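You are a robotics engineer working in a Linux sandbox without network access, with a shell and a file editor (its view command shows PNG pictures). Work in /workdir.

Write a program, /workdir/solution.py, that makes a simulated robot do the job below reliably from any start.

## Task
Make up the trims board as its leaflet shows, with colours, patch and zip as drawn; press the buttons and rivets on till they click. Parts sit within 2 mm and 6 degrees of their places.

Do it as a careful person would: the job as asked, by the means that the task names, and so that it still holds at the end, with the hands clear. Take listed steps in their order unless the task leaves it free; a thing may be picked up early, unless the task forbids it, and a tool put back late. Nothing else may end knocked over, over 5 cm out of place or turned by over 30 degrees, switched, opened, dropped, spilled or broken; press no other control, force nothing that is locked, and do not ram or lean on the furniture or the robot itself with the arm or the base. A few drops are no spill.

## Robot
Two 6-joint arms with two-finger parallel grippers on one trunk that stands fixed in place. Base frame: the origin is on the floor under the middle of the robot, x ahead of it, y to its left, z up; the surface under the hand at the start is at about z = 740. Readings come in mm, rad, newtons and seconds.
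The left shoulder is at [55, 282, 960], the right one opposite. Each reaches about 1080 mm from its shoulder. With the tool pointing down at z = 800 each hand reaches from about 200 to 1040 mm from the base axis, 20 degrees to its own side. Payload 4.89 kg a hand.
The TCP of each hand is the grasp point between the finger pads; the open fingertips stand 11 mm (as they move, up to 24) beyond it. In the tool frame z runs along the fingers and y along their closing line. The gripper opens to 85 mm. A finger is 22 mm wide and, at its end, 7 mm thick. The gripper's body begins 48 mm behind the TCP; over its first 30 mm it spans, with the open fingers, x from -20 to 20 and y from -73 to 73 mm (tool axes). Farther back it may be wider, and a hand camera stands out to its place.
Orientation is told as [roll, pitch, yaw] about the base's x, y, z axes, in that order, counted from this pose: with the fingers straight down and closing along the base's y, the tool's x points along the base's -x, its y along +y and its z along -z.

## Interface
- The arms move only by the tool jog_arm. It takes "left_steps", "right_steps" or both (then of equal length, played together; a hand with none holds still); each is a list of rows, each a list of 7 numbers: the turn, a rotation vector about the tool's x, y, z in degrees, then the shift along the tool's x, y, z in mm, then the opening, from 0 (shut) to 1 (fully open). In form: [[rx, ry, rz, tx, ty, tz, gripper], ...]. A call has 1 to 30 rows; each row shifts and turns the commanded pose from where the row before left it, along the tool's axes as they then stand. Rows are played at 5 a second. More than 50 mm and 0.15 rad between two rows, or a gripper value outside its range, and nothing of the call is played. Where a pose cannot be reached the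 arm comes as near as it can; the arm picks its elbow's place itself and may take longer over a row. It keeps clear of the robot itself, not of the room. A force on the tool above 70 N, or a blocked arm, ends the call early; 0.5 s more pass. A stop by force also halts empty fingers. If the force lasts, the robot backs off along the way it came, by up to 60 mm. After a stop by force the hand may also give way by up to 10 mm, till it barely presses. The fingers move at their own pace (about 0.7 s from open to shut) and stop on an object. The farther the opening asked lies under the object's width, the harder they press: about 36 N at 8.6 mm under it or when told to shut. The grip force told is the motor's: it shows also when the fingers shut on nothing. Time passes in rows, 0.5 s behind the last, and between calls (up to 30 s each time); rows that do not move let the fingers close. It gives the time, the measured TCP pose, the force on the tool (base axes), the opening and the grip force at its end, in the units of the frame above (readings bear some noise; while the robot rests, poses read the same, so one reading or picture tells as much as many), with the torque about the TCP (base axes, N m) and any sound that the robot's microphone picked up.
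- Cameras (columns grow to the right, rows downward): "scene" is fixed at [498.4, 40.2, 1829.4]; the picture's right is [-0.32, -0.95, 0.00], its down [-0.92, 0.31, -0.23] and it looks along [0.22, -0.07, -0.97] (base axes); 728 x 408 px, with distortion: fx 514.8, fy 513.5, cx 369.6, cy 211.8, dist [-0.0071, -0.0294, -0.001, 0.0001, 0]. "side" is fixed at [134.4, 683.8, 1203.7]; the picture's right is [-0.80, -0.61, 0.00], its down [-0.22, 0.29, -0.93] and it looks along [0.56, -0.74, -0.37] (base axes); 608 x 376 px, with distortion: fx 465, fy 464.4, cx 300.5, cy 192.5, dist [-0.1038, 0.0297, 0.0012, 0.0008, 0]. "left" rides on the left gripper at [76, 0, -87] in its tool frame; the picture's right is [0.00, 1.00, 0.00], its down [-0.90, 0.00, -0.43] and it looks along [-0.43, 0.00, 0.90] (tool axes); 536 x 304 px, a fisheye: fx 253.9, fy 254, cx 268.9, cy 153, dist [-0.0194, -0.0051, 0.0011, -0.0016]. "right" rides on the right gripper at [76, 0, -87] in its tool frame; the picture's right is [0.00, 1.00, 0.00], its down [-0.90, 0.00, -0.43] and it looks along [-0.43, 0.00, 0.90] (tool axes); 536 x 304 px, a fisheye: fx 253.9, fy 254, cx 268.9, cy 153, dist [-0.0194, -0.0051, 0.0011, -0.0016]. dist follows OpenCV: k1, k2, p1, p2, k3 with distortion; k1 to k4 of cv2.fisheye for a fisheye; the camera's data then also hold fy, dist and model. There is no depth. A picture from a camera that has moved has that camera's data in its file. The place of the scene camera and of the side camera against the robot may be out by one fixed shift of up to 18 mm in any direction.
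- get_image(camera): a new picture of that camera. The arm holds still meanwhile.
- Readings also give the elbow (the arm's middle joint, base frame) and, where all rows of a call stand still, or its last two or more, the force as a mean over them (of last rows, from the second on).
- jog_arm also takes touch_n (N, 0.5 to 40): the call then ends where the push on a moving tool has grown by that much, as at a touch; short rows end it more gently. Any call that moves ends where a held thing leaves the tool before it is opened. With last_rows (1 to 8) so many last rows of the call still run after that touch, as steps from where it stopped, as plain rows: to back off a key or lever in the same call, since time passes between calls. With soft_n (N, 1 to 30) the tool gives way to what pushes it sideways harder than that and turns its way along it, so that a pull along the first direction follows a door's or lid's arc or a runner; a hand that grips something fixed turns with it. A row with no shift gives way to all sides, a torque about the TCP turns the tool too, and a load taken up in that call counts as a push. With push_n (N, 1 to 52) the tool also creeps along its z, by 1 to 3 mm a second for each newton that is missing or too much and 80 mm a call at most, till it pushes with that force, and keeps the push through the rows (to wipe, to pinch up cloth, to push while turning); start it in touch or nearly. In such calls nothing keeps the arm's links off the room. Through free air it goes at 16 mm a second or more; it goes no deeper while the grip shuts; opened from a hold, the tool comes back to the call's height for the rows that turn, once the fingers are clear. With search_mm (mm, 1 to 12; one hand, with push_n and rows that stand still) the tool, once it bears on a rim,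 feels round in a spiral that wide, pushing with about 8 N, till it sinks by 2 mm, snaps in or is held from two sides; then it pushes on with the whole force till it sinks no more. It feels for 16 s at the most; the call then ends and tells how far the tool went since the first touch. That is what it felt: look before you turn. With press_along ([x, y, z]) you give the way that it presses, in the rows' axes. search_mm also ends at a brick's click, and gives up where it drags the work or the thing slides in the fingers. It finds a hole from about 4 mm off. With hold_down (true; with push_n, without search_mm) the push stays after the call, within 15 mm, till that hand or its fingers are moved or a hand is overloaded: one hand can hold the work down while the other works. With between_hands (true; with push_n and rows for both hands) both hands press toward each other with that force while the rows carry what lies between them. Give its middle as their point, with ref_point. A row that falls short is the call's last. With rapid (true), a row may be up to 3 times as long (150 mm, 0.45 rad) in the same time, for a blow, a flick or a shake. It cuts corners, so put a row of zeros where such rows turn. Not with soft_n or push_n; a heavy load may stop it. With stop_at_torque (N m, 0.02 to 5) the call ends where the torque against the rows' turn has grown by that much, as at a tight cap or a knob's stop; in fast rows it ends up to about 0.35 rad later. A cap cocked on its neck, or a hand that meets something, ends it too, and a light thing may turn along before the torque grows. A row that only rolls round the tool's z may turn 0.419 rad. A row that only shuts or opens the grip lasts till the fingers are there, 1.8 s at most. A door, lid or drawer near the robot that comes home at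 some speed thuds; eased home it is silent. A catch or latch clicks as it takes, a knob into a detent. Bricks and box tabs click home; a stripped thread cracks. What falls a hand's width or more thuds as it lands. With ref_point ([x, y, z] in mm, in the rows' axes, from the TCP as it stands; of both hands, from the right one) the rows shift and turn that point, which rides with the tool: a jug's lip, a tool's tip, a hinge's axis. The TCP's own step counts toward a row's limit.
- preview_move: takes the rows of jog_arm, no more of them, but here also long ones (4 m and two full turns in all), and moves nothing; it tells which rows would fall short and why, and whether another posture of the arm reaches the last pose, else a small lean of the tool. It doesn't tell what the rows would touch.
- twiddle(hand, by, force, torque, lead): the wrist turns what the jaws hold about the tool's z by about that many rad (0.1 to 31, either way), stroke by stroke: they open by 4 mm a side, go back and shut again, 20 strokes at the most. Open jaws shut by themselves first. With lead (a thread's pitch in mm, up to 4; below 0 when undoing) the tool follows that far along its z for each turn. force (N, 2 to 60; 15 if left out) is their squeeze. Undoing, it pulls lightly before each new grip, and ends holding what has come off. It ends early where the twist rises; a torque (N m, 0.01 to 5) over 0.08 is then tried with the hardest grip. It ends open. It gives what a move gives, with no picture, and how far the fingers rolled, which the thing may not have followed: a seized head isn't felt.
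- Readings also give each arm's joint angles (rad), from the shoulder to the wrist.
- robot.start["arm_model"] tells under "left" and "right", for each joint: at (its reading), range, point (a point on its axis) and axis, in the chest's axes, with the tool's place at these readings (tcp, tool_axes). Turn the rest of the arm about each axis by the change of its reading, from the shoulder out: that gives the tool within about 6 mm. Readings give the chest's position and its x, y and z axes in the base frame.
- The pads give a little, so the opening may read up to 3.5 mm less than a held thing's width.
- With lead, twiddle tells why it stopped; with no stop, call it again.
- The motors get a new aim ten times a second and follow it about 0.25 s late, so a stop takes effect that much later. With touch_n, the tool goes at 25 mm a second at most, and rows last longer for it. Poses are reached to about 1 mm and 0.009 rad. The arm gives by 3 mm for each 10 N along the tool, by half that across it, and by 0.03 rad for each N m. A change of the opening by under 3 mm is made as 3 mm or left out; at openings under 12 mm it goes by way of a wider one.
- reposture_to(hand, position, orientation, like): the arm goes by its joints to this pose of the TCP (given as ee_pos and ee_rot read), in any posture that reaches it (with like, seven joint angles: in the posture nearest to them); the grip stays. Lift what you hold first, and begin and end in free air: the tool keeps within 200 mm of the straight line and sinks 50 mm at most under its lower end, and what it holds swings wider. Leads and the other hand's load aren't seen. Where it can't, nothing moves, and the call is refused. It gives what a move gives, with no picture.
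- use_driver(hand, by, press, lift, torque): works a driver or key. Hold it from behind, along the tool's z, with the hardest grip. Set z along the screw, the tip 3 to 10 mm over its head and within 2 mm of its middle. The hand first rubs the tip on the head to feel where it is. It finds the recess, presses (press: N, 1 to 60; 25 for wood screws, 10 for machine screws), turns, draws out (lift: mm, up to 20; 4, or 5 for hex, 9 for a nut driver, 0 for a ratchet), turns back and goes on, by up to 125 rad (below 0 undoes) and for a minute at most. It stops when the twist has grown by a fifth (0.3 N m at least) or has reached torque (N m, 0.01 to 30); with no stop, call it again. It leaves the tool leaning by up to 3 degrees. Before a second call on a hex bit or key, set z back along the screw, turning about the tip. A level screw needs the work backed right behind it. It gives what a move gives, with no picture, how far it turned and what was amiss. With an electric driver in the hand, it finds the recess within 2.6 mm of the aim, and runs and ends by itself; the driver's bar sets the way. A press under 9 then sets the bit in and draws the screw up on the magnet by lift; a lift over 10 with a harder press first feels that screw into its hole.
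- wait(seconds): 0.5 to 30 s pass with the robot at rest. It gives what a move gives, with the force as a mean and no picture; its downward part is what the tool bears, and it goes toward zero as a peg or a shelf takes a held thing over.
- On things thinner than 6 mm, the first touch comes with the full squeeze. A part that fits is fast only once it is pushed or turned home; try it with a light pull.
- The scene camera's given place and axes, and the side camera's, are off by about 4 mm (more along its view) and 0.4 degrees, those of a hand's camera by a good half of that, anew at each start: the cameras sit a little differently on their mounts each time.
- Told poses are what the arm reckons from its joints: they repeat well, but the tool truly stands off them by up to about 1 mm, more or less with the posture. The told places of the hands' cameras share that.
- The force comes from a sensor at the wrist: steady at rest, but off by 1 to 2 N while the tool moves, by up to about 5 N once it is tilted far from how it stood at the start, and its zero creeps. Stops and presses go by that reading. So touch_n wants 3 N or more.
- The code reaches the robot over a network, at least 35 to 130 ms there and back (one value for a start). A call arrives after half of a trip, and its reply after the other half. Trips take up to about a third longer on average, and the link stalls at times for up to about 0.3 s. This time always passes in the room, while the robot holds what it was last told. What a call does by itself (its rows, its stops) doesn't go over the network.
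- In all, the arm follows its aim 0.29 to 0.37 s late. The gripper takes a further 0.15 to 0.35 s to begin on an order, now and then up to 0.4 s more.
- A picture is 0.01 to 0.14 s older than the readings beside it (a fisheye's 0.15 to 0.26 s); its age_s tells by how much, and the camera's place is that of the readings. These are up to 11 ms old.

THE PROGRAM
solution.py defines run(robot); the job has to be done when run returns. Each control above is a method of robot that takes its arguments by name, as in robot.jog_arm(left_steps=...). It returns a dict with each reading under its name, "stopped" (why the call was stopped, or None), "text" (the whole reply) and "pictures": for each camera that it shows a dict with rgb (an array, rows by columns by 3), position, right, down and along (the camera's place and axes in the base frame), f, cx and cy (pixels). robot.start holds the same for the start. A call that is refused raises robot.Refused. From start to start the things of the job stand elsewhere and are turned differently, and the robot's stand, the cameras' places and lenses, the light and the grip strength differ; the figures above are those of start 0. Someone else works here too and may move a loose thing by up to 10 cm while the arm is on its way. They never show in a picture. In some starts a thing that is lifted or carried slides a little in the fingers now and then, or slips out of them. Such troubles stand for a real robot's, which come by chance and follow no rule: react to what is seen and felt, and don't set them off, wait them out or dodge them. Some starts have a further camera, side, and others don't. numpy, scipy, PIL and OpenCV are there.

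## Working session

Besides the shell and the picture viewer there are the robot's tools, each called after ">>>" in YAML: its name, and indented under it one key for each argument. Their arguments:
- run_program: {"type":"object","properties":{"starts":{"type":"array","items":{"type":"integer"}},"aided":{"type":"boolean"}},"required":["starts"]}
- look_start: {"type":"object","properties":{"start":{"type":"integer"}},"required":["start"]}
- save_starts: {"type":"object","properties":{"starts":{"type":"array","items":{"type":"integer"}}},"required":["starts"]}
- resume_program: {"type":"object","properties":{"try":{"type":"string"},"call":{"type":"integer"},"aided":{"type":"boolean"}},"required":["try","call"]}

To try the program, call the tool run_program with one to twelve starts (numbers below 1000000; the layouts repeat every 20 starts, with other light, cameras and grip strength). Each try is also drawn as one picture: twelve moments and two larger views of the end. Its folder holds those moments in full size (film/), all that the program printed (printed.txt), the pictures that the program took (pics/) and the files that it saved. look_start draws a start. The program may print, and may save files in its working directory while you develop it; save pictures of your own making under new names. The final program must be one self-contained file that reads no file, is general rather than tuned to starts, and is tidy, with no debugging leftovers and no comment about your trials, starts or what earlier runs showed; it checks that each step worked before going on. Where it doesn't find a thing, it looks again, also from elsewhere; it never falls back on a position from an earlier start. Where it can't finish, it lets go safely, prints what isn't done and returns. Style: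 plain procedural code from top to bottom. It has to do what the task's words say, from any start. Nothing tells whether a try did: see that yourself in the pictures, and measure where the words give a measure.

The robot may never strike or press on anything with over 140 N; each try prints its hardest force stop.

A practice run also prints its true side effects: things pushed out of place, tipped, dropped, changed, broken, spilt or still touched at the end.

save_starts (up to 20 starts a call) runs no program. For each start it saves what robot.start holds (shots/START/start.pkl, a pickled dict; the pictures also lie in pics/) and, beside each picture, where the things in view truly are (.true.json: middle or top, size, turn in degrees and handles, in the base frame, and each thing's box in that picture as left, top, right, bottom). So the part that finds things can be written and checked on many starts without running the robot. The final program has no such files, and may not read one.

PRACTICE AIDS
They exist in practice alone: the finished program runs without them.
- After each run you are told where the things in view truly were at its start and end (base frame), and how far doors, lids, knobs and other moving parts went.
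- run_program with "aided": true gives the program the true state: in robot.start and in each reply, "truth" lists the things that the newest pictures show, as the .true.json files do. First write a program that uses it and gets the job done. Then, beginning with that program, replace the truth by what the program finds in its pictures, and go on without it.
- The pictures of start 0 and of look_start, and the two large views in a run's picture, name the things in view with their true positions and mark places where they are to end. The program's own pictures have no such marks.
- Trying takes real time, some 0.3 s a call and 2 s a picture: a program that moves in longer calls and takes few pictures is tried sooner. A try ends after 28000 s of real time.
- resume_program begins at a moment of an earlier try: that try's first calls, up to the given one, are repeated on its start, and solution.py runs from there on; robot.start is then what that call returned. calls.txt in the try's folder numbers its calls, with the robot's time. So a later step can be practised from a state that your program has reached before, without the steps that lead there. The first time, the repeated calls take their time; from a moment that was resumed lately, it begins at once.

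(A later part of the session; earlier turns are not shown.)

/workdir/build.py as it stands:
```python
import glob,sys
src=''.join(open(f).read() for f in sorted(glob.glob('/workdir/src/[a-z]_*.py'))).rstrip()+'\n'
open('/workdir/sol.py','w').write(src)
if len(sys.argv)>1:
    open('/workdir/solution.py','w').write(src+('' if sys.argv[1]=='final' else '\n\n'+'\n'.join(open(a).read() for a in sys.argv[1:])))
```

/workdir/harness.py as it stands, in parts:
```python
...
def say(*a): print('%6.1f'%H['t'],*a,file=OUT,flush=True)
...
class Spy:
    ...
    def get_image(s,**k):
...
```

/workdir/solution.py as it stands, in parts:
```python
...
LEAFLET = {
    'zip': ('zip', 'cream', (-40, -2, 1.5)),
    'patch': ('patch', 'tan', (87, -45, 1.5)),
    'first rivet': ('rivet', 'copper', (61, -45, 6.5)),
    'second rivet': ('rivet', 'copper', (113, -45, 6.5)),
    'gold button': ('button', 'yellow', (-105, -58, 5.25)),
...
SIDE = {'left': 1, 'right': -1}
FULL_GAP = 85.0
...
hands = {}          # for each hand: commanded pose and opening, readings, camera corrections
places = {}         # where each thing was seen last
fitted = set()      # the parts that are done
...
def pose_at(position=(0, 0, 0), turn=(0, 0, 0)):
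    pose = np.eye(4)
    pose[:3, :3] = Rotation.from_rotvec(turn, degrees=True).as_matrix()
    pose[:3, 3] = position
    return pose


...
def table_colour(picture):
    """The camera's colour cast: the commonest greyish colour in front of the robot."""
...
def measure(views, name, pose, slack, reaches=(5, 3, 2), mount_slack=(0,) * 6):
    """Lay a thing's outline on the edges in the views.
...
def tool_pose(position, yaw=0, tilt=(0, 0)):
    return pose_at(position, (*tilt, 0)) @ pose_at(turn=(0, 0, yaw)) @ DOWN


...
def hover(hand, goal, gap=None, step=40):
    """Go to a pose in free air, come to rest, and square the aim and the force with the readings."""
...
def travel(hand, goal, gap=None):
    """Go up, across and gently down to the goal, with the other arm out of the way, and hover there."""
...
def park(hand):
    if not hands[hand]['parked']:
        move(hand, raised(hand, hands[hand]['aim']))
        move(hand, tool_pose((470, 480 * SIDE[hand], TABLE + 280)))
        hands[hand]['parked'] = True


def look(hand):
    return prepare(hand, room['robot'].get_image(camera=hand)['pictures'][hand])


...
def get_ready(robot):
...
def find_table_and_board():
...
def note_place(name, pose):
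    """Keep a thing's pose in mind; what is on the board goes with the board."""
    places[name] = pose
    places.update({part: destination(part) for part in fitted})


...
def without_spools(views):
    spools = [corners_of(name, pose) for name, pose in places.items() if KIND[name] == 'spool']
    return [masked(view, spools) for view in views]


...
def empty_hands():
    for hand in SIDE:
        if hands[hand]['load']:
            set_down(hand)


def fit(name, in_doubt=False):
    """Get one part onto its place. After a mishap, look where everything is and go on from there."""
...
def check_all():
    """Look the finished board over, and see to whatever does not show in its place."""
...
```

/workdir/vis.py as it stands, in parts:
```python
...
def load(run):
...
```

View /workdir/runs/033_start212/film.png

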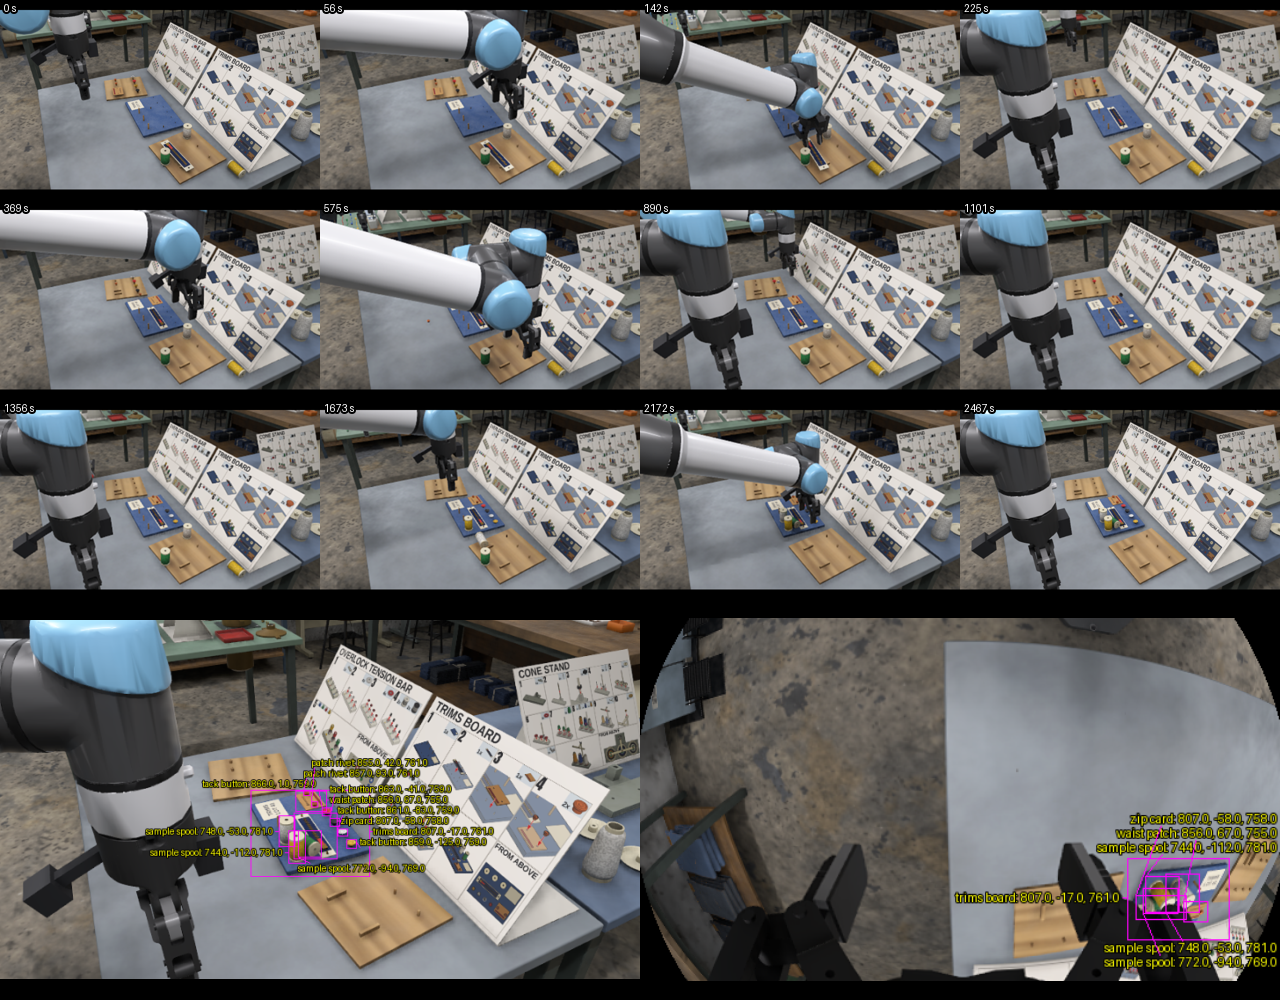

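```bash
cd /workdir && diff -r src src_034 && python3 - <<'E'
import pickle,glob
s=pickle.load(open(sorted(glob.glob('shots/*/start.pkl'))[0],'rb'))
print(s['chest position'],[s['arm_model'][h]['point'][0] for h in('left','right')])
E
cat > h_resume.py <<'E'
# resume with all parts but the last ones fitted
LEFT=['green spool']
def real_run(robot):
    st=dict(robot.r.wait(seconds=0.5))
    st['pictures']={h:robot.get_image(camera=h)['pictures'][h] for h in SIDE}
    st.setdefault('chest position',[0,0,960])
    st['arm_model']=robot.start.get('arm_model') or {h:{'point':[[55,282*SIDE[h],0]]} for h in SIDE}
    say('start keys',sorted(robot.start),[st['arm_model'][h]['point'][0] for h in SIDE])
    robot.start=st
    get_ready(robot)
    for h in SIDE:
        hover(h,tool_pose((540,260*SIDE[h],1040)),FULL_GAP)
        st['pictures'][h]=robot.get_image(camera=h)['pictures'][h]
        hands[h]['cast']=table_colour(st['pictures'][h])
    fitted.update(set(LEAFLET)-set(LEFT))
    try:
        find_table_and_board()
        for hand in ('right','left'):
            views=[]
            for yaw,height,back in ((-90,110,10),(0,145,30),(90,110,10)):
                travel(hand,tool_pose(places['board'][:3,3]+(0,0,height),yaw)@pose_at((back,0,0)),FULL_GAP)
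                views.append(look(hand))
            board,share,mount=measure(without_spools(views),'board',places['board'],(8,8,0,0,0,3),(10,5,3,2),(3,3,3,.4,.4,.4))
            hands[hand]['mount']=mount;note_place('board',board);say('cal',hand,share,board[:3,3],mount[:3,3])
        for n in LEFT: fit(n,in_doubt=True)
        check_all()
    except Trouble as t: print('Stopped',t)
    empty_hands();park('left');park('right')
    print('missing',set(LEAFLET)-fitted)
E
python3 build.py harness.py h_resume.py && python3 -m py_compile solution.py && echo ok
```

```text
[0.1, 0.1, 959.9] [[60.0, 420.0, 0.0], [60.0, -420.0, 0.0]]
ok
```

```bash
cd /workdir && sed -i 's/\[\[55,282\*SIDE\[h\],0\]\]/[[60,420*SIDE[h],0]]/' h_resume.py && python3 build.py harness.py h_resume.py && grep -n "60,420" solution.py; python3 - <<'E'
import pickle,glob
for f in sorted(glob.glob('/workdir/shots/*/start.pkl'))[:6]:
    s=pickle.load(open(f,'rb'));print(s['chest position'],[s['arm_model'][h]['point'][0] for h in('left','right')])
E
```

```text
1684:    st['arm_model']=robot.start.get('arm_model') or {h:{'point':[[60,420*SIDE[h],0]]} for h in SIDE}
[0.1, 0.1, 959.9] [[60.0, 420.0, 0.0], [60.0, -420.0, 0.0]]
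[-0.1, 0.1, 960.1] [[60.0, 420.0, 0.0], [60.0, -420.0, 0.0]]
[0.2, -0.0, 960.1] [[60.0, 420.0, 0.0], [60.0, -420.0, 0.0]]
[-0.3, -0.0, 959.9] [[60.0, 420.0, 0.0], [60.0, -420.0, 0.0]]
[0.0, -0.1, 959.9] [[60.0, 420.0, 0.0], [60.0, -420.0, 0.0]]
[0.0, 0.1, 960.0] [[60.0, 420.0, 0.0], [60.0, -420.0, 0.0]]
```

>>> resume_program:
  try: "033_start212"
  call: 1341
  aided: true

```text
start 212: the program ran to its end; ended at 2704 s after 136 calls; force stops 0; side effects: none; picture: runs/036_start212/film.png
truly, at the start (base frame, mm): trims board middle [806.0, -17.0, 761.0], turned 87.0 degrees; sample spool middle [921.0, -430.0, 755.0], turned 6.0 degrees; sample spool middle [861.0, -214.0, 775.0], turned -84.0 degrees; sample spool middle [726.0, -296.0, 775.0], turned 83.0 degrees; waist patch middle [722.0, 221.0, 758.0], turned -101.0 degrees; zip card middle [773.0, -289.0, 761.0], turned -84.0 degrees; tack button middle [820.0, 226.0, 761.0], turned -101.0 degrees; tack button middle [840.0, 324.0, 761.0], turned -101.0 degrees; tack button middle [810.0, 177.0, 761.0], turned -101.0 degrees; tack button middle [830.0, 275.0, 761.0], turned -101.0 degrees; patch rivet middle [747.0, 343.0, 759.0], turned -101.0 degrees; patch rivet middle [738.0, 299.0, 759.0], turned -101.0 degrees; button board middle [771.0, 262.0, 749.0], turned -101.0 degrees; spool board middle [818.0, -284.0, 750.0], turned -84.0 degrees
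truly, at the end (base frame, mm): trims board middle [807.0, -17.0, 761.0], turned 87.0 degrees; sample spool middle [744.0, -112.0, 781.0], turned 176.0 degrees; sample spool middle [747.0, -54.0, 781.0], turned -5.0 degrees; sample spool middle [751.0, 4.0, 781.0], turned -23.0 degrees; waist patch middle [856.0, 67.0, 755.0], turned 87.0 degrees; zip card middle [807.0, -56.0, 758.0], turned 87.0 degrees; tack button middle [859.0, -125.0, 759.0], turned -57.0 degrees; tack button middle [861.0, -83.0, 759.0], turned -20.0 degrees; tack button middle [863.0, -41.0, 759.0], turned 92.0 degrees; tack button middle [866.0, 1.0, 759.0], turned -86.0 degrees; patch rivet middle [857.0, 93.0, 761.0], turned -7.0 degrees; patch rivet middle [855.0, 42.0, 761.0], turned -54.0 degrees
missing set()
```

```bash
cd /workdir && python3 build.py final && cmp solution.py final_034.py && echo "clean final restored"; cat runs/036_start212/dev.txt | cut -c1-260
```

```text
clean final restored
   0.0 start keys ['arm_model', 'chest axes', 'chest position', 'left_ee_pos', 'left_ee_rot', 'left_elbow', 'left_finger_gap', 'left_grip_force', 'left_joint angles', 'left_moment', 'left_wrist_force', 'pictures', "right joints allow a turn about the tool's z 
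2494.7 cal right 0.9545454545454546 [806.6 -17.  754. ] [-0.4 -1.4 -3.3]
2511.8 cal left 0.9734513274336283 [807.1 -16.9 754. ] [ 1.5  0.6 -1.1]
2511.8 == green spool
2574.4   approach pic 24 right [-6. 23. 14.] true-est [ 0.5  0.6 -0.3] z 769.0 tilt 90
2580.6   gap 54.7 tip z 758.5 F [-0.5 -0.1  4.4]
2601.4   set down green spool [656.3 -70.2 767.5]
2604.1    new place sample spool [653.0, -71.0, 755.0] -166.0 90
2618.0   approach pic 28 right [-24.  -6. -76.] true-est [-0.3  0.3 -0.3] z 755.0 tilt 90
2642.5   set down green spool [616.2 -50.1 767.5]
2658.2   approach pic 32 right [ 0.  0. -0.] 
2688.8    new place sample spool [751.0, 4.0, 781.0] -23.0 180
2704.3 RESULT ok
2704.3 END cpu 11 pics 39 []
```

View /workdir/runs/036_start212/film.png

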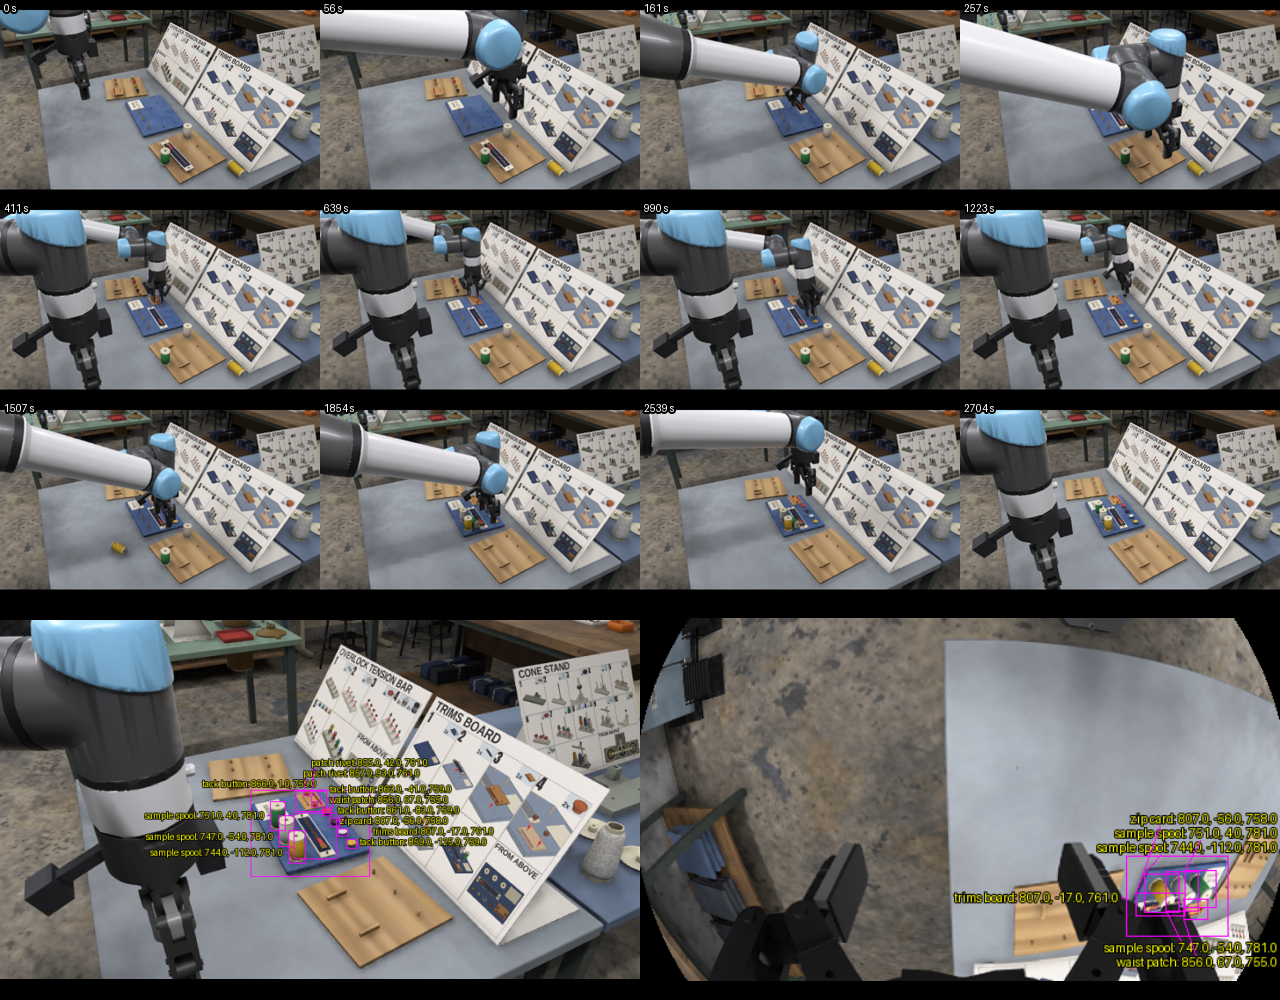

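>>> run_program:
  starts: [401,403,404,407,409,410,412,414,417,418]

```text
start 401: the program ran to its end; ended at 832 s after 484 calls; force stops 0; side effects: none; picture: runs/037_start401/film.png
truly, at the start (base frame, mm): trims board middle [800.0, -133.0, 761.0], turned 152.0 degrees; sample spool middle [899.0, -493.0, 775.0], turned 139.0 degrees; sample spool middle [941.0, -368.0, 775.0], turned 141.0 degrees; sample spool middle [782.0, -450.0, 775.0], turned 46.0 degrees; waist patch middle [831.0, 107.0, 758.0], turned -91.0 degrees; zip card middle [832.0, -412.0, 761.0], turned -88.0 degrees; tack button middle [926.0, 130.0, 761.0], turned -91.0 degrees; tack button middle [928.0, 230.0, 761.0], turned -91.0 degrees; tack button middle [925.0, 80.0, 761.0], turned -91.0 degrees; tack button middle [927.0, 180.0, 761.0], turned -91.0 degrees; patch rivet middle [833.0, 232.0, 759.0], turned -91.0 degrees; patch rivet middle [832.0, 187.0, 759.0], turned -91.0 degrees; button board middle [872.0, 156.0, 749.0], turned -91.0 degrees; spool board middle [877.0, -411.0, 750.0], turned -88.0 degrees
truly, at the end (base frame, mm): trims board middle [800.0, -133.0, 761.0], turned 152.0 degrees; sample spool middle [860.0, -229.0, 781.0], turned 92.0 degrees; sample spool middle [808.0, -203.0, 781.0], turned 64.0 degrees; sample spool middle [757.0, -175.0, 781.0], turned -141.0 degrees; waist patch middle [744.0, -53.0, 755.0], turned 153.0 degrees; zip card middle [836.0, -150.0, 758.0], turned 152.0 degrees; tack button middle [919.0, -131.0, 759.0], turned -47.0 degrees; tack button middle [882.0, -111.0, 759.0], turned -49.0 degrees; tack button middle [845.0, -92.0, 759.0], turned -89.0 degrees; tack button middle [808.0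, -72.0, 759.0], turned -78.0 degrees; patch rivet middle [721.0, -40.0, 761.0], turned 32.0 degrees; patch rivet middle [767.0, -65.0, 761.0], turned 21.0 degrees
Looking again: the right hand lost its part.
Looking again: the right hand lost its part.
The trims board is made up.

start 403: the program ran to its end; ended at 684 s after 375 calls; force stops 0; side effects: none; picture: runs/037_start403/film.png
truly, at the start (base frame, mm): trims board middle [690.0, -95.0, 761.0], turned 3.0 degrees; sample spool middle [843.0, -271.0, 755.0], turned -34.0 degrees; sample spool middle [864.0, -375.0, 775.0], turned 53.0 degrees; sample spool middle [829.0, -449.0, 775.0], turned 122.0 degrees; waist patch middle [749.0, 85.0, 758.0], turned -79.0 degrees; zip card middle [723.0, -359.0, 761.0], turned -128.0 degrees; tack button middle [837.0, 129.0, 761.0], turned -79.0 degrees; tack button middle [817.0, 227.0, 761.0], turned -79.0 degrees; tack button middle [847.0, 80.0, 761.0], turned -79.0 degrees; tack button middle [827.0, 178.0, 761.0], turned -79.0 degrees; patch rivet middle [724.0, 208.0, 759.0], turned -79.0 degrees; patch rivet middle [733.0, 164.0, 759.0], turned -79.0 degrees; spool board middle [759.0, -387.0, 750.0], turned -128.0 degrees; button board middle [778.0, 142.0, 749.0], turned -79.0 degrees
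truly, at the end (base frame, mm): trims board middle [691.0, -95.0, 761.0], turned 3.0 degrees; sample spool middle [590.0, -43.0, 781.0], turned -119.0 degrees; sample spool middle [648.0, -40.0, 781.0], turned -175.0 degrees; sample spool middle [706.0, -37.0, 781.0], turned 175.0 degrees; waist patch middle [779.0, -135.0, 755.0], turned 3.0 degrees; zip card middle [651.0, -99.0, 758.0], turned 3.0 degrees; tack button middle [589.0, -158.0, 759.0], turned 144.0 degrees; tack button middle [631.0, -156.0, 759.0], turned 144.0 degrees; tack button middle [672.0, -154.0, 759.0], turned 144.0 degrees; tack button middle [714.0, -152.0, 759.0], turned -107.0 degrees; patch rivet middle [806.0, -134.0, 761.0], turned -76.0 degrees; patch rivet middle [754.0, -137.0, 761.0], turned -107.0 degrees; spool board middle [759.0, -387.0, 750.0], turned -128.0 degrees
The trims board is made up.

start 404: the program ran to its end; ended at 654 s after 356 calls; force stops 0; side effects: none; picture: runs/037_start404/film.png
truly, at the start (base frame, mm): trims board middle [757.0, 44.0, 761.0], turned 11.0 degrees; sample spool middle [859.0, -335.0, 775.0], turned -160.0 degrees; sample spool middle [781.0, -308.0, 775.0], turned -167.0 degrees; sample spool middle [719.0, -161.0, 775.0], turned 58.0 degrees; waist patch middle [785.0, 229.0, 758.0], turned -86.0 degrees; zip card middle [755.0, -217.0, 761.0], turned -106.0 degrees; tack button middle [878.0, 261.0, 761.0], turned -86.0 degrees; tack button middle [871.0, 360.0, 761.0], turned -86.0 degrees; tack button middle [882.0, 211.0, 761.0], turned -86.0 degrees; tack button middle [875.0, 310.0, 761.0], turned -86.0 degrees; patch rivet middle [776.0, 353.0, 759.0], turned -86.0 degrees; patch rivet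 middle [780.0, 308.0, 759.0], turned -86.0 degrees; button board middle [822.0, 281.0, 749.0], turned -86.0 degrees; spool board middle [798.0, -230.0, 750.0], turned -106.0 degrees; tension bar leaflet middle [1054.0, 245.0, 873.0], turned -90.0 degrees
truly, at the end (base frame, mm): trims board middle [758.0, 44.0, 761.0], turned 11.0 degrees; sample spool middle [651.0, 81.0, 781.0], turned -8.0 degrees; sample spool middle [708.0, 93.0, 781.0], turned -26.0 degrees; sample spool middle [764.0, 104.0, 781.0], turned 120.0 degrees; waist patch middle [851.0, 17.0, 755.0], turned 12.0 degrees; zip card middle [719.0, 35.0, 758.0], turned 11.0 degrees; tack button middle [666.0, -33.0, 759.0], turned 145.0 degrees; tack button middle [707.0, -25.0, 759.0], turned 145.0 degrees; tack button middle [748.0, -17.0, 759.0], turned 146.0 degrees; tack button middle [789.0, -9.0, 759.0], turned -105.0 degrees; patch rivet middle [877.0, 22.0, 761.0], turned -75.0 degrees; patch rivet middle [826.0, 12.0, 761.0], turned -104.0 degrees
The trims board is made up.

start 407: the program ran to its end; ended at 1394 s after 798 calls; force stops 0; side effects: tr thread0 on the floor; picture: runs/037_start407/film.png
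truly, at the start (base frame, mm): trims board middle [708.0, -64.0, 761.0], turned -13.0 degrees; sample spool middle [865.0, -492.0, 755.0], turned 4.0 degrees; sample spool middle [871.0, -369.0, 775.0], turned -176.0 degrees; sample spool middle [760.0, -218.0, 755.0], turned 166.0 degrees; waist patch middle [778.0, 138.0, 758.0], turned -94.0 degrees; zip card middle [785.0, -350.0, 761.0], turned -90.0 degrees; tack button middle [875.0, 156.0, 761.0], turned -94.0 degrees; tack button middle [882.0, 256.0, 761.0], turned -94.0 degrees; tack button middle [871.0, 106.0, 761.0], turned -94.0 degrees; tack button middle [878.0, 206.0, 761.0], turned -94.0 degrees; patch rivet middle [787.0, 262.0, 759.0], turned -94.0 degrees; patch rivet middle [784.0, 217.0, 759.0], turned -94.0 degrees; button board middle [821.0, 185.0, 749.0], turned -94.0 degrees; spool board middle [830.0, -350.0, 750.0], turned -90.0 degrees
truly, at the end (base frame, mm): trims board middle [708.0, -65.0, 761.0], turned -13.0 degrees; sample spool middle [967.0, -1050.0, 15.0], turned -117.0 degrees; sample spool middle [871.0, -369.0, 775.0], turned -176.0 degrees; sample spool middle [760.0, -218.0, 755.0], turned 166.0 degrees; waist patch middle [783.0, -127.0, 755.0], turned -13.0 degrees; zip card middle [668.0, -58.0, 758.0], turned -13.0 degrees; tack button middle [593.0, -98.0, 759.0], turned 113.0 degrees; tack button middle [633.0, -107.0, 759.0], turned 107.0 degrees; tack button middle [674.0, -116.0, 759.0], turned 113.0 degrees; tack button middle [715.0, -126.0, 759.0], turned -137.0 degrees; patch rivet middle [808.0, -134.0, 761.0], turned -107.0 degrees; patch rivet middle [757.0, -122.0, 761.0], turned -136.0 degrees
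Looking again: the right hand lost its part.
Looking again: the yellow spool is nowhere to be seen.
Looking again: the yellow spool is nowhere to be seen.
Looking again: the yellow spool is nowhere to be seen.
Looking again: the yellow spool is nowhere to be seen.
Looking again: the yellow spool is nowhere to be seen.
Looking again: the yellow spool is nowhere to be seen.
Looking again: the yellow spool is nowhere to be seen.
Looking again: the yellow spool is nowhere to be seen.
Looking again: the yellow spool is nowhere to be seen.
Looking again: the yellow spool is nowhere to be seen.
Looking again: the yellow spool is nowhere to be seen.
Stopped: the yellow spool could not be put on.
Not done: yellow spool, white spool, green spool

start 409: the program ran to its end; ended at 712 s after 397 calls; force stops 0; side effects: none; picture: runs/037_start409/film.png
truly, at the start (base frame, mm): trims board middle [693.0, -137.0, 761.0], turned -95.0 degrees; sample spool middle [635.0, -442.0, 755.0], turned 88.0 degrees; sample spool middle [831.0, -362.0, 775.0], turned -93.0 degrees; sample spool middle [689.0, -338.0, 775.0], turned 107.0 degrees; waist patch middle [729.0, 84.0, 758.0], turned -80.0 degrees; zip card middle [732.0, -421.0, 761.0], turned -93.0 degrees; tack button middle [818.0, 125.0, 761.0], turned -80.0 degrees; tack button middle [800.0, 223.0, 761.0], turned -80.0 degrees; tack button middle [827.0, 76.0, 761.0], turned -80.0 degrees; tack button middle [809.0, 174.0, 761.0], turned -80.0 degrees; patch rivet middle [707.0, 207.0, 759.0], turned -80.0 degrees; patch rivet middle [715.0, 162.0, 759.0], turned -80.0 degrees; spool board middle [777.0, -424.0, 750.0], turned -93.0 degrees; button board middle [759.0, 140.0, 749.0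], turned -80.0 degrees; trims board leaflet middle [1006.0, -358.0, 873.0], turned -88.0 degrees
truly, at the end (base frame, mm): trims board middle [693.0, -139.0, 761.0], turned -95.0 degrees; sample spool middle [758.0, -47.0, 781.0], turned 51.0 degrees; sample spool middle [754.0, -104.0, 781.0], turned -59.0 degrees; sample spool middle [748.0, -161.0, 781.0], turned 73.0 degrees; waist patch middle [640.0, -221.0, 755.0], turned -95.0 degrees; zip card middle [695.0, -98.0, 758.0], turned -95.0 degrees; tack button middle [644.0, -29.0, 759.0], turned 25.0 degrees; tack button middle [641.0, -71.0, 759.0], turned 44.0 degrees; tack button middle [637.0, -113.0, 759.0], turned 45.0 degrees; tack button middle [633.0, -154.0, 759.0], turned 157.0 degrees; patch rivet middle [638.0, -247.0, 761.0], turned 175.0 degrees; patch rivet middle [643.0, -195.0, 761.0], turned 156.0 degrees; spool board middle [777.0, -424.0, 750.0], turned -93.0 degrees
Looking again: the second rivet does not show in its place.
The trims board is made up.

start 410: the program ran to its end; ended at 678 s after 388 calls; force stops 0; side effects: none; picture: runs/037_start410/film.png
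truly, at the start (base frame, mm): trims board middle [598.0, 40.0, 761.0], turned -2.0 degrees; sample spool middle [535.0, -265.0, 755.0], turned 95.0 degrees; sample spool middle [708.0, -203.0, 775.0], turned -111.0 degrees; sample spool middle [605.0, -124.0, 755.0], turned 173.0 degrees; waist patch middle [579.0, 246.0, 758.0], turned -91.0 degrees; zip card middle [641.0, -266.0, 761.0], turned -96.0 degrees; tack button middle [674.0, 269.0, 761.0], turned -91.0 degrees; tack button middle [677.0, 369.0, 761.0], turned -91.0 degrees; tack button middle [673.0, 219.0, 761.0], turned -91.0 degrees; tack button middle [675.0, 319.0, 761.0], turned -91.0 degrees; patch rivet middle [582.0, 371.0, 759.0], turned -91.0 degrees; patch rivet middle [581.0, 326.0, 759.0], turned -91.0 degrees; button board middle [620.0, 295.0, 749.0], turned -91.0 degrees; tension bar leaflet middle [904.0, 245.0, 873.0], turned -90.0 degrees; spool board middle [686.0, -271.0, 750.0], turned -96.0 degrees; trims board leaflet middle [911.0, -208.0, 873.0], turned -90.0 degrees
truly, at the end (base frame, mm): trims board middle [599.0, 40.0, 761.0], turned -2.0 degrees; sample spool middle [503.0, 100.0, 781.0], turned 46.0 degrees; sample spool middle [560.0, 98.0, 781.0], turned 18.0 degrees; sample spool middle [619.0, 96.0, 781.0], turned -24.0 degrees; waist patch middle [684.0, -7.0, 755.0], turned -2.0 degrees; zip card middle [558.0, 39.0, 758.0], turned -2.0 degrees; tack button middle [492.0, -15.0, 759.0], turned 127.0 degrees; tack button middle [534.0, -16.0, 759.0], turned 127.0 degrees; tack button middle [576.0, -17.0, 759.0], turned 127.0 degrees; tack button middle [618.0, -19.0, 759.0], turned -124.0 degrees; patch rivet middle [710.0, -8.0, 761.0], turned -104.0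 degrees; patch rivet middle [658.0, -7.0, 761.0], turned -124.0 degrees; button board middle [620.0, 295.0, 749.0], turned -91.0 degrees; spool board middle [686.0, -271.0, 750.0], turned -96.0 degrees
The trims board is made up.

start 412: the program ran to its end; ended at 691 s after 391 calls; force stops 0; side effects: none; picture: runs/037_start412/film.png
truly, at the start (base frame, mm): trims board middle [806.0, -17.0, 761.0], turned 87.0 degrees; sample spool middle [921.0, -430.0, 755.0], turned 6.0 degrees; sample spool middle [861.0, -214.0, 775.0], turned -84.0 degrees; sample spool middle [726.0, -296.0, 775.0], turned 83.0 degrees; waist patch middle [722.0, 221.0, 758.0], turned -101.0 degrees; zip card middle [773.0, -289.0, 761.0], turned -84.0 degrees; tack button middle [820.0, 226.0, 761.0], turned -101.0 degrees; tack button middle [840.0, 324.0, 761.0], turned -101.0 degrees; tack button middle [810.0, 177.0, 761.0], turned -101.0 degrees; tack button middle [830.0, 275.0, 761.0], turned -101.0 degrees; patch rivet middle [747.0, 343.0, 759.0], turned -101.0 degrees; patch rivet middle [738.0, 299.0, 759.0], turned -101.0 degrees; button board middle [771.0, 262.0, 749.0], turned -101.0 degrees
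truly, at the end (base frame, mm): trims board middle [806.0, -17.0, 761.0], turned 87.0 degrees; sample spool middle [744.0, -112.0, 781.0], turned -132.0 degrees; sample spool middle [747.0, -54.0, 781.0], turned 134.0 degrees; sample spool middle [751.0, 4.0, 781.0], turned -130.0 degrees; waist patch middle [856.0, 67.0, 755.0], turned 87.0 degrees; zip card middle [806.0, -57.0, 758.0], turned 87.0 degrees; tack button middle [859.0, -125.0, 759.0], turned -154.0 degrees; tack button middle [861.0, -83.0, 759.0], turned -5.0 degrees; tack button middle [863.0, -41.0, 759.0], turned -153.0 degrees; tack button middle [865.0, 1.0, 759.0], turned -44.0 degrees; patch rivet middle [857.0, 93.0, 761.0], turned -45.0 degrees; patch rivet middle [855.0, 42.0, 761.0], turned -55.0 degrees
The trims board is made up.

start 414: the program ran to its end; ended at 779 s after 428 calls; force stops 0; side effects: none; picture: runs/037_start414/film.png
truly, at the start (base frame, mm): trims board middle [677.0, -30.0, 761.0], turned -178.0 degrees; sample spool middle [824.0, -338.0, 775.0], turned 175.0 degrees; sample spool middle [636.0, -165.0, 755.0], turned -178.0 degrees; sample spool middle [766.0, -450.0, 755.0], turned 9.0 degrees; waist patch middle [666.0, 207.0, 758.0], turned -98.0 degrees; zip card middle [685.0, -300.0, 761.0], turned -90.0 degrees; tack button middle [764.0, 218.0, 761.0], turned -98.0 degrees; tack button middle [778.0, 317.0, 761.0], turned -98.0 degrees; tack button middle [756.0, 169.0, 761.0], turned -98.0 degrees; tack button middle [771.0, 267.0, 761.0], turned -98.0 degrees; patch rivet middle [684.0, 331.0, 759.0], turned -98.0 degrees; patch rivet middle [678.0, 286.0, 759.0], turned -98.0 degrees; button board middle [713.0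, 251.0, 749.0], turned -98.0 degrees; spool board middle [730.0, -300.0, 750.0], turned -90.0 degrees
truly, at the end (base frame, mm): trims board middle [678.0, -30.0, 761.0], turned -178.0 degrees; sample spool middle [777.0, -84.0, 781.0], turned 158.0 degrees; sample spool middle [719.0, -86.0, 781.0], turned -166.0 degrees; sample spool middle [662.0, -88.0, 781.0], turned -158.0 degrees; waist patch middle [590.0, 11.0, 755.0], turned -178.0 degrees; zip card middle [717.0, -27.0, 758.0], turned -178.0 degrees; tack button middle [780.0, 31.0, 759.0], turned -77.0 degrees; tack button middle [738.0, 30.0, 759.0], turned -57.0 degrees; tack button middle [696.0, 28.0, 759.0], turned -57.0 degrees; tack button middle [654.0, 27.0, 759.0], turned -57.0 degrees; patch rivet middle [563.0, 11.0, 761.0], turned 34.0 degrees; patch rivet middle [615.0, 12.0, 761.0], turned 34.0 degrees; spool board middle [730.0, -300.0, 750.0], turned -90.0 degrees; button board middle [713.0, 250.0, 749.0], turned -99.0 degrees
The trims board is made up.

start 417: the program ran to its end; ended at 762 s after 421 calls; force stops 0; side effects: none; picture: runs/037_start417/film.png
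truly, at the start (base frame, mm): trims board middle [803.0, 32.0, 761.0], turned -166.0 degrees; sample spool middle [879.0, -396.0, 755.0], turned 165.0 degrees; sample spool middle [949.0, -112.0, 755.0], turned -4.0 degrees; sample spool middle [898.0, -223.0, 775.0], turned 131.0 degrees; waist patch middle [778.0, 254.0, 758.0], turned -100.0 degrees; zip card middle [799.0, -237.0, 761.0], turned -99.0 degrees; tack button middle [876.0, 263.0, 761.0], turned -100.0 degrees; tack button middle [893.0, 361.0, 761.0], turned -100.0 degrees; tack button middle [868.0, 213.0, 761.0], turned -100.0 degrees; tack button middle [885.0, 312.0, 761.0], turned -100.0 degrees; patch rivet middle [799.0, 377.0, 759.0], turned -100.0 degrees; patch rivet middle [792.0, 332.0, 759.0], turned -100.0 degrees; button board middle [826.0, 296.0, 749.0], turned -100.0 degrees; spool board middle [844.0, -244.0, 750.0], turned -99.0 degrees
truly, at the end (base frame, mm): trims board middle [803.0, 32.0, 761.0], turned -166.0 degrees; sample spool middle [912.0, 1.0, 781.0], turned -79.0 degrees; sample spool middle [856.0, -14.0, 781.0], turned -179.0 degrees; sample spool middle [799.0, -27.0, 781.0], turned 16.0 degrees; waist patch middle [707.0, 54.0, 755.0], turned -166.0 degrees; zip card middle [841.0, 44.0, 758.0], turned -166.0 degrees; tack button middle [890.0, 114.0, 759.0], turned -66.0 degrees; tack button middle [849.0, 104.0, 759.0], turned -46.0 degrees; tack button middle [809.0, 94.0, 759.0], turned -45.0 degrees; tack button middle [768.0, 83.0, 759.0], turned -46.0 degrees; patch rivet middle [682.0, 48.0, 761.0], turned 84.0 degrees; patch rivet middle [733.0, 61.0, 761.0], turned 45.0 degrees
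The trims board is made up.

start 418: the program ran to its end; ended at 730 s after 404 calls; force stops 0; side effects: none; picture: runs/037_start418/film.png
truly, at the start (base frame, mm): trims board middle [649.0, -64.0, 761.0], turned -99.0 degrees; sample spool middle [591.0, -363.0, 755.0], turned 96.0 degrees; sample spool middle [772.0, -223.0, 755.0], turned -175.0 degrees; sample spool middle [771.0, -460.0, 775.0], turned 76.0 degrees; waist patch middle [625.0, 161.0, 758.0], turned -97.0 degrees; zip card middle [682.0, -370.0, 761.0], turned -87.0 degrees; tack button middle [722.0, 174.0, 761.0], turned -97.0 degrees; tack button middle [735.0, 274.0, 761.0], turned -97.0 degrees; tack button middle [716.0, 125.0, 761.0], turned -97.0 degrees; tack button middle [729.0, 224.0, 761.0], turned -97.0 degrees; patch rivet middle [640.0, 285.0, 759.0], turned -97.0 degrees; patch rivet middle [635.0, 240.0, 759.0], turned -97.0 degrees; button board middle [671.0, 206.0, 749.0], turned -97.0 degrees; spool board middle [727.0, -368.0, 750.0], turned -87.0 degrees
truly, at the end (base frame, mm): trims board middle [650.0, -64.0, 761.0], turned -98.0 degrees; sample spool middle [721.0, 25.0, 781.0], turned -59.0 degrees; sample spool middle [713.0, -32.0, 781.0], turned 125.0 degrees; sample spool middle [704.0, -90.0, 781.0], turned 28.0 degrees; waist patch middle [593.0, -143.0, 755.0], turned -98.0 degrees; zip card middle [654.0, -24.0, 758.0], turned -98.0 degrees; tack button middle [608.0, 49.0, 759.0], turned 5.0 degrees; tack button middle [602.0, 7.0, 759.0], turned 24.0 degrees; tack button middle [596.0, -35.0, 759.0], turned 24.0 degrees; tack button middle [590.0, -76.0, 759.0], turned 133.0 degrees; patch rivet middle [589.0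, -169.0, 761.0], turned 151.0 degrees; patch rivet middle [597.0, -118.0, 761.0], turned 135.0 degrees; spool board middle [727.0, -368.0, 750.0], turned -87.0 degrees; button board middle [671.0, 206.0, 749.0], turned -97.0 degrees
The trims board is made up.
```

View /workdir/runs/037_start407/film.png

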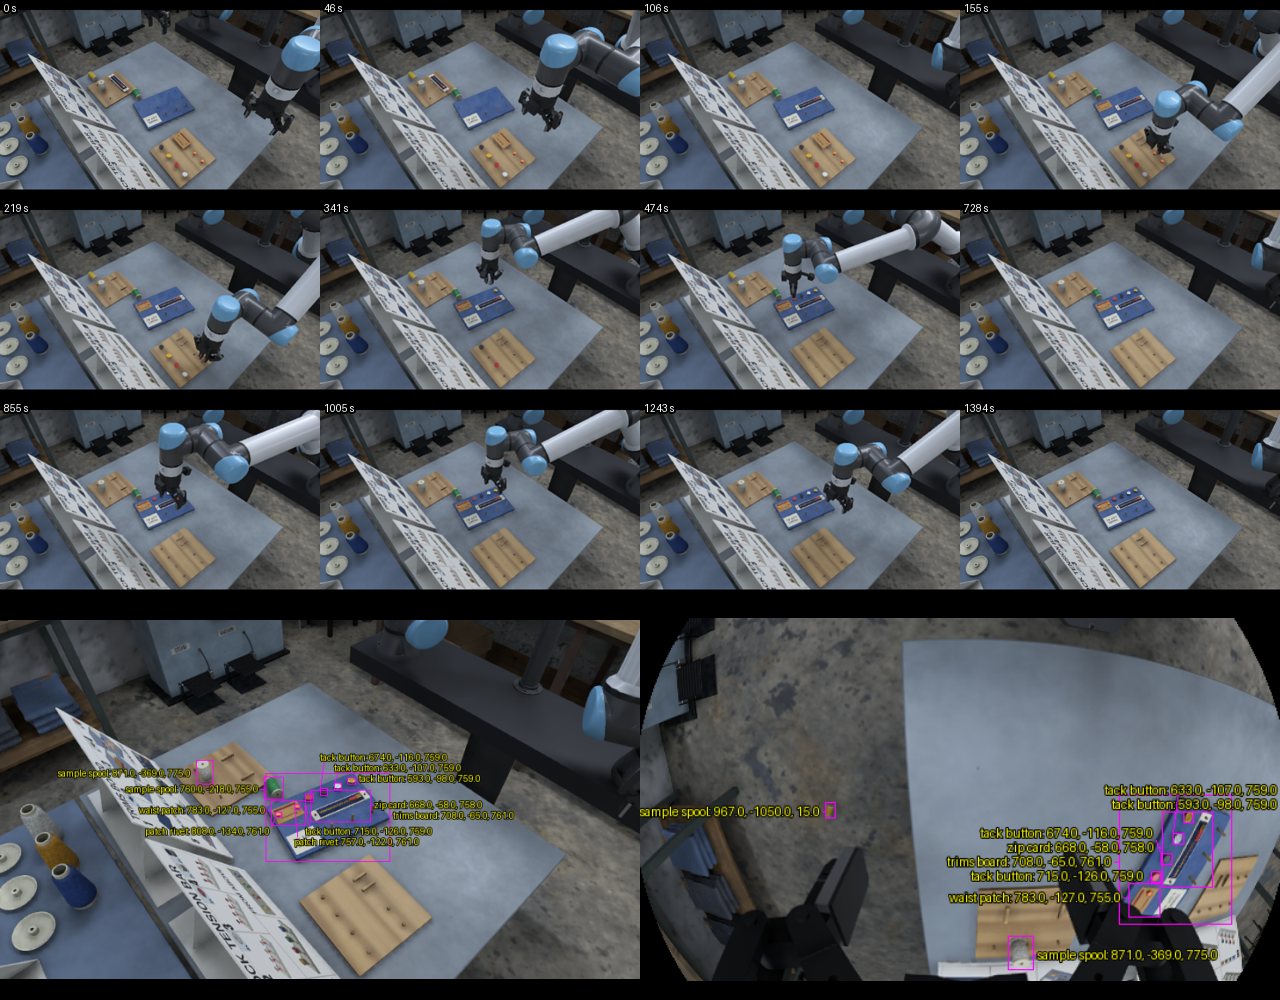

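```bash
cd /workdir; ls runs/037_start407 runs/037_start407/film; ls runs/037_start407/pics | grep png | tr '\n' ' ' | cut -c1-2500; echo; sed -n 275,345p runs/037_start407/calls.txt | tr '\n' ';'
```

```text
runs/037_start407:
calls.txt
film
film.png
pics
printed.txt
solution.py

runs/037_start407/film:
00_0s.png
01_46s.png
02_106s.png
03_155s.png
04_219s.png
05_341s.png
06_474s.png
07_728s.png
08_855s.png
09_1005s.png
10_1243s.png
11_1394s.png
000_left.png 000_right.png 000_scene.png 000_side.png 002_left.png 004_right.png 010_right.png 012_right.png 015_right.png 020_left.png 022_left.png 025_left.png 027_left.png 030_left.png 035_right.png 037_right.png 040_right.png 045_right.png 054_right.png 057_right.png 066_right.png 071_left.png 076_left.png 086_left.png 089_left.png 098_left.png 101_left.png 106_left.png 114_left.png 118_left.png 125_left.png 135_left.png 138_left.png 143_left.png 151_left.png 154_left.png 161_left.png 175_left.png 178_left.png 182_left.png 190_left.png 194_left.png 200_left.png 209_left.png 212_left.png 217_left.png 225_left.png 228_left.png 234_left.png 245_left.png 248_left.png 253_left.png 260_left.png 264_left.png 270_left.png 281_left.png 284_left.png 288_left.png 296_left.png 299_left.png 306_left.png 316_left.png 321_right.png 325_right.png 336_left.png 338_left.png 340_left.png 342_left.png 344_left.png 348_right.png 350_right.png 353_right.png 355_right.png 357_right.png 359_right.png 363_left.png 365_left.png 367_left.png 369_left.png 372_left.png 374_left.png 378_right.png 380_right.png 384_left.png 386_left.png 388_left.png 390_left.png 393_left.png 397_right.png 399_right.png 401_right.png 403_right.png 405_right.png 407_right.png 411_left.png 414_left.png 416_left.png 418_left.png 420_left.png 422_left.png 426_right.png 428_right.png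 433_left.png 435_left.png 437_left.png 439_left.png 441_left.png 445_right.png 447_right.png 449_right.png 451_right.png 453_right.png 455_right.png 460_left.png 462_left.png 464_left.png 466_left.png 468_left.png 470_left.png 474_right.png 476_right.png 481_left.png 483_left.png 485_left.png 487_left.png 489_left.png 493_right.png 495_right.png 497_right.png 499_right.png 501_right.png 503_right.png 508_left.png 510_left.png 512_left.png 514_left.png 516_left.png 518_left.png 522_right.png 524_right.png 528_left.png 530_left.png 532_left.png 535_left.png 537_left.png 541_right.png 543_right.png 545_right.png 547_right.png 549_right.png 551_right.png 555_left.png 557_left.png 559_left.png 561_left.png 564_left.png 566_left.png 570_right.png 572_right.png 576_left.png 578_left.png 580_left.png 582_left.png 584_left.png 588_right.png 590_right.png 593_right.png 595_right.png 597_right.png 599_right.png 603_left.png 605_left.png 607_left.png 609_left.png 611_left.png 613_left.png 617_right.png 619_right.png 624_left.png 626_left.png 628_left.png 630_left.png 632_left.png 636_right.png 638_right.png 640_right.png 642_right.png 64

275 489.8 s jog_arm;276 489.9 s get_image;277 491.0 s jog_arm;278 495.2 s jog_arm;279 499.6 s jog_arm;280 499.7 s get_image;281 500.9 s jog_arm;282 503.5 s jog_arm;283 505.1 s jog_arm;284 505.2 s get_image;285 507.1 s jog_arm;286 510.7 s jog_arm;287 512.3 s jog_arm;288 514.6 s jog_arm;289 515.9 s jog_arm;290 522.7 s jog_arm;291 523.7 s jog_arm;292 528.7 s jog_arm;293 533.1 s jog_arm;294 533.2 s get_image;295 535.5 s jog_arm;296 535.6 s get_image;297 537.6 s jog_arm;298 537.7 s get_image;299 540.5 s jog_arm;300 540.6 s get_image;301 543.4 s jog_arm;302 543.6 s get_image;303 544.6 s jog_arm;304 547.0 s jog_arm;305 550.5 s jog_arm;306 550.7 s get_image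;307 553.5 s jog_arm;308 553.6 s get_image;309 559.3 s jog_arm;310 559.4 s get_image;311 562.0 s jog_arm;312 562.2 s get_image;313 564.8 s jog_arm;314 564.9 s get_image;315 567.3 s jog_arm;316 567.5 s get_image;317 568.5 s jog_arm;318 570.9 s jog_arm;319 574.2 s jog_arm;320 574.4 s get_image;321 577.0 s jog_arm;322 577.1 s get_image;323 579.7 s jog_arm;324 579.9 s get_image;325 582.3 s jog_arm;326 582.4 s get_image;327 589.5 s jog_arm;328 589.6 s get_image;329 592.2 s jog_arm;330 592.4 s get_image;331 593.4 s jog_arm;332 596.2 s jog_arm;333 599.4 s jog_arm;334 599.5 s get_image;335 602.1 s jog_arm;336 602.2 s get_image;337 604.9 s jog_arm;338 607.4 s jog_arm;339 611.8 s jog_arm;340 611.9 s get_image;341 614.1 s jog_arm;342 614.2 s get_image;343 616.2 s jog_arm;344 616.4 s get_image;345 619.0 s jog_arm;
```

```bash
cd /workdir && python3 - <<'E'
import cv2,json,numpy as np
d='runs/037_start407/pics/'
ns=['321_right','325_right','336_left','348_right']
ims=[cv2.imread(d+n+'.png') for n in ns]
for n in ns:
    j=json.load(open(d+n+'.json'));print(n,{k:j[k] for k in j if k in('position','along','right','down','t')})
cv2.imwrite('v/loss407.png',np.vstack([np.hstack(ims[:2]),np.hstack(ims[2:])]))
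E
grep -n get_image runs/037_start407/calls.txt | sed -n 58,68p
```

```text
321_right {'position': [823.4, -617.0, 911.2], 'right': [-0.9971, -0.0759, -0.0005], 'down': [-0.049, 0.6384, 0.7681], 'along': [-0.0579, 0.7659, -0.6403]}
325_right {'position': [873.0, -613.8, 859.6], 'right': [-0.9977, -0.067, 0.0058], 'down': [-0.0382, 0.6346, 0.7719], 'along': [-0.0554, 0.77, -0.6357]}
336_left {'position': [573.0, -62.3, 935.8], 'right': [-0.0022, 1.0, -0.0013], 'down': [0.9037, 0.0025, 0.4282], 'along': [0.4282, -0.0002, -0.9037]}
348_right {'position': [709.1, -204.6, 1047.4], 'right': [0.0033, 1.0, -0.0011], 'down': [0.9038, -0.0026, 0.4281], 'along': [0.4281, -0.0024, -0.9038]}
276:276 489.9 s get_image
280:280 499.7 s get_image
284:284 505.2 s get_image
294:294 533.2 s get_image
296:296 535.6 s get_image
298:298 537.7 s get_image
300:300 540.6 s get_image
302:302 543.6 s get_image
306:306 550.7 s get_image
308:308 553.6 s get_image
310:310 559.4 s get_image
```

View /workdir/v/loss407.png

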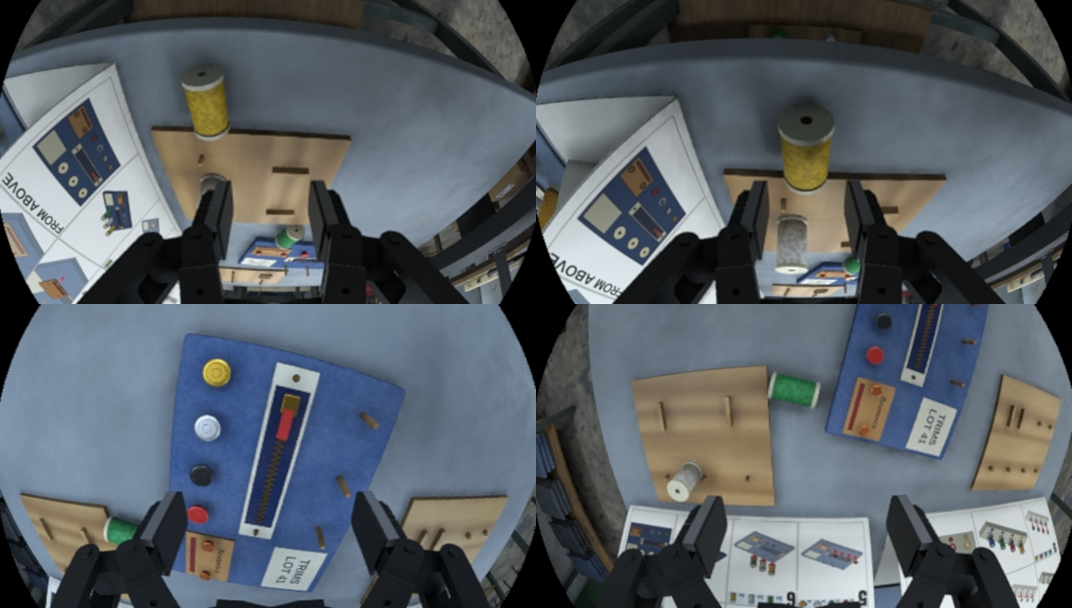

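```bash
cd /workdir && cat > solution.py <<'E'
def run(robot):
    s=robot.start
    print([l for l in s['text'].splitlines() if not l.startswith(('left','chest','right_j','right_el','right_m'))][:14])
    for i in range(3):
        r=robot.get_image(camera='scene')
        print(r.get('t'),[(t['centre'],t.get('tilt')) for t in r.get('truth',[]) if 'sample spool' in t['name']])
E
```

```text
(no output)
```

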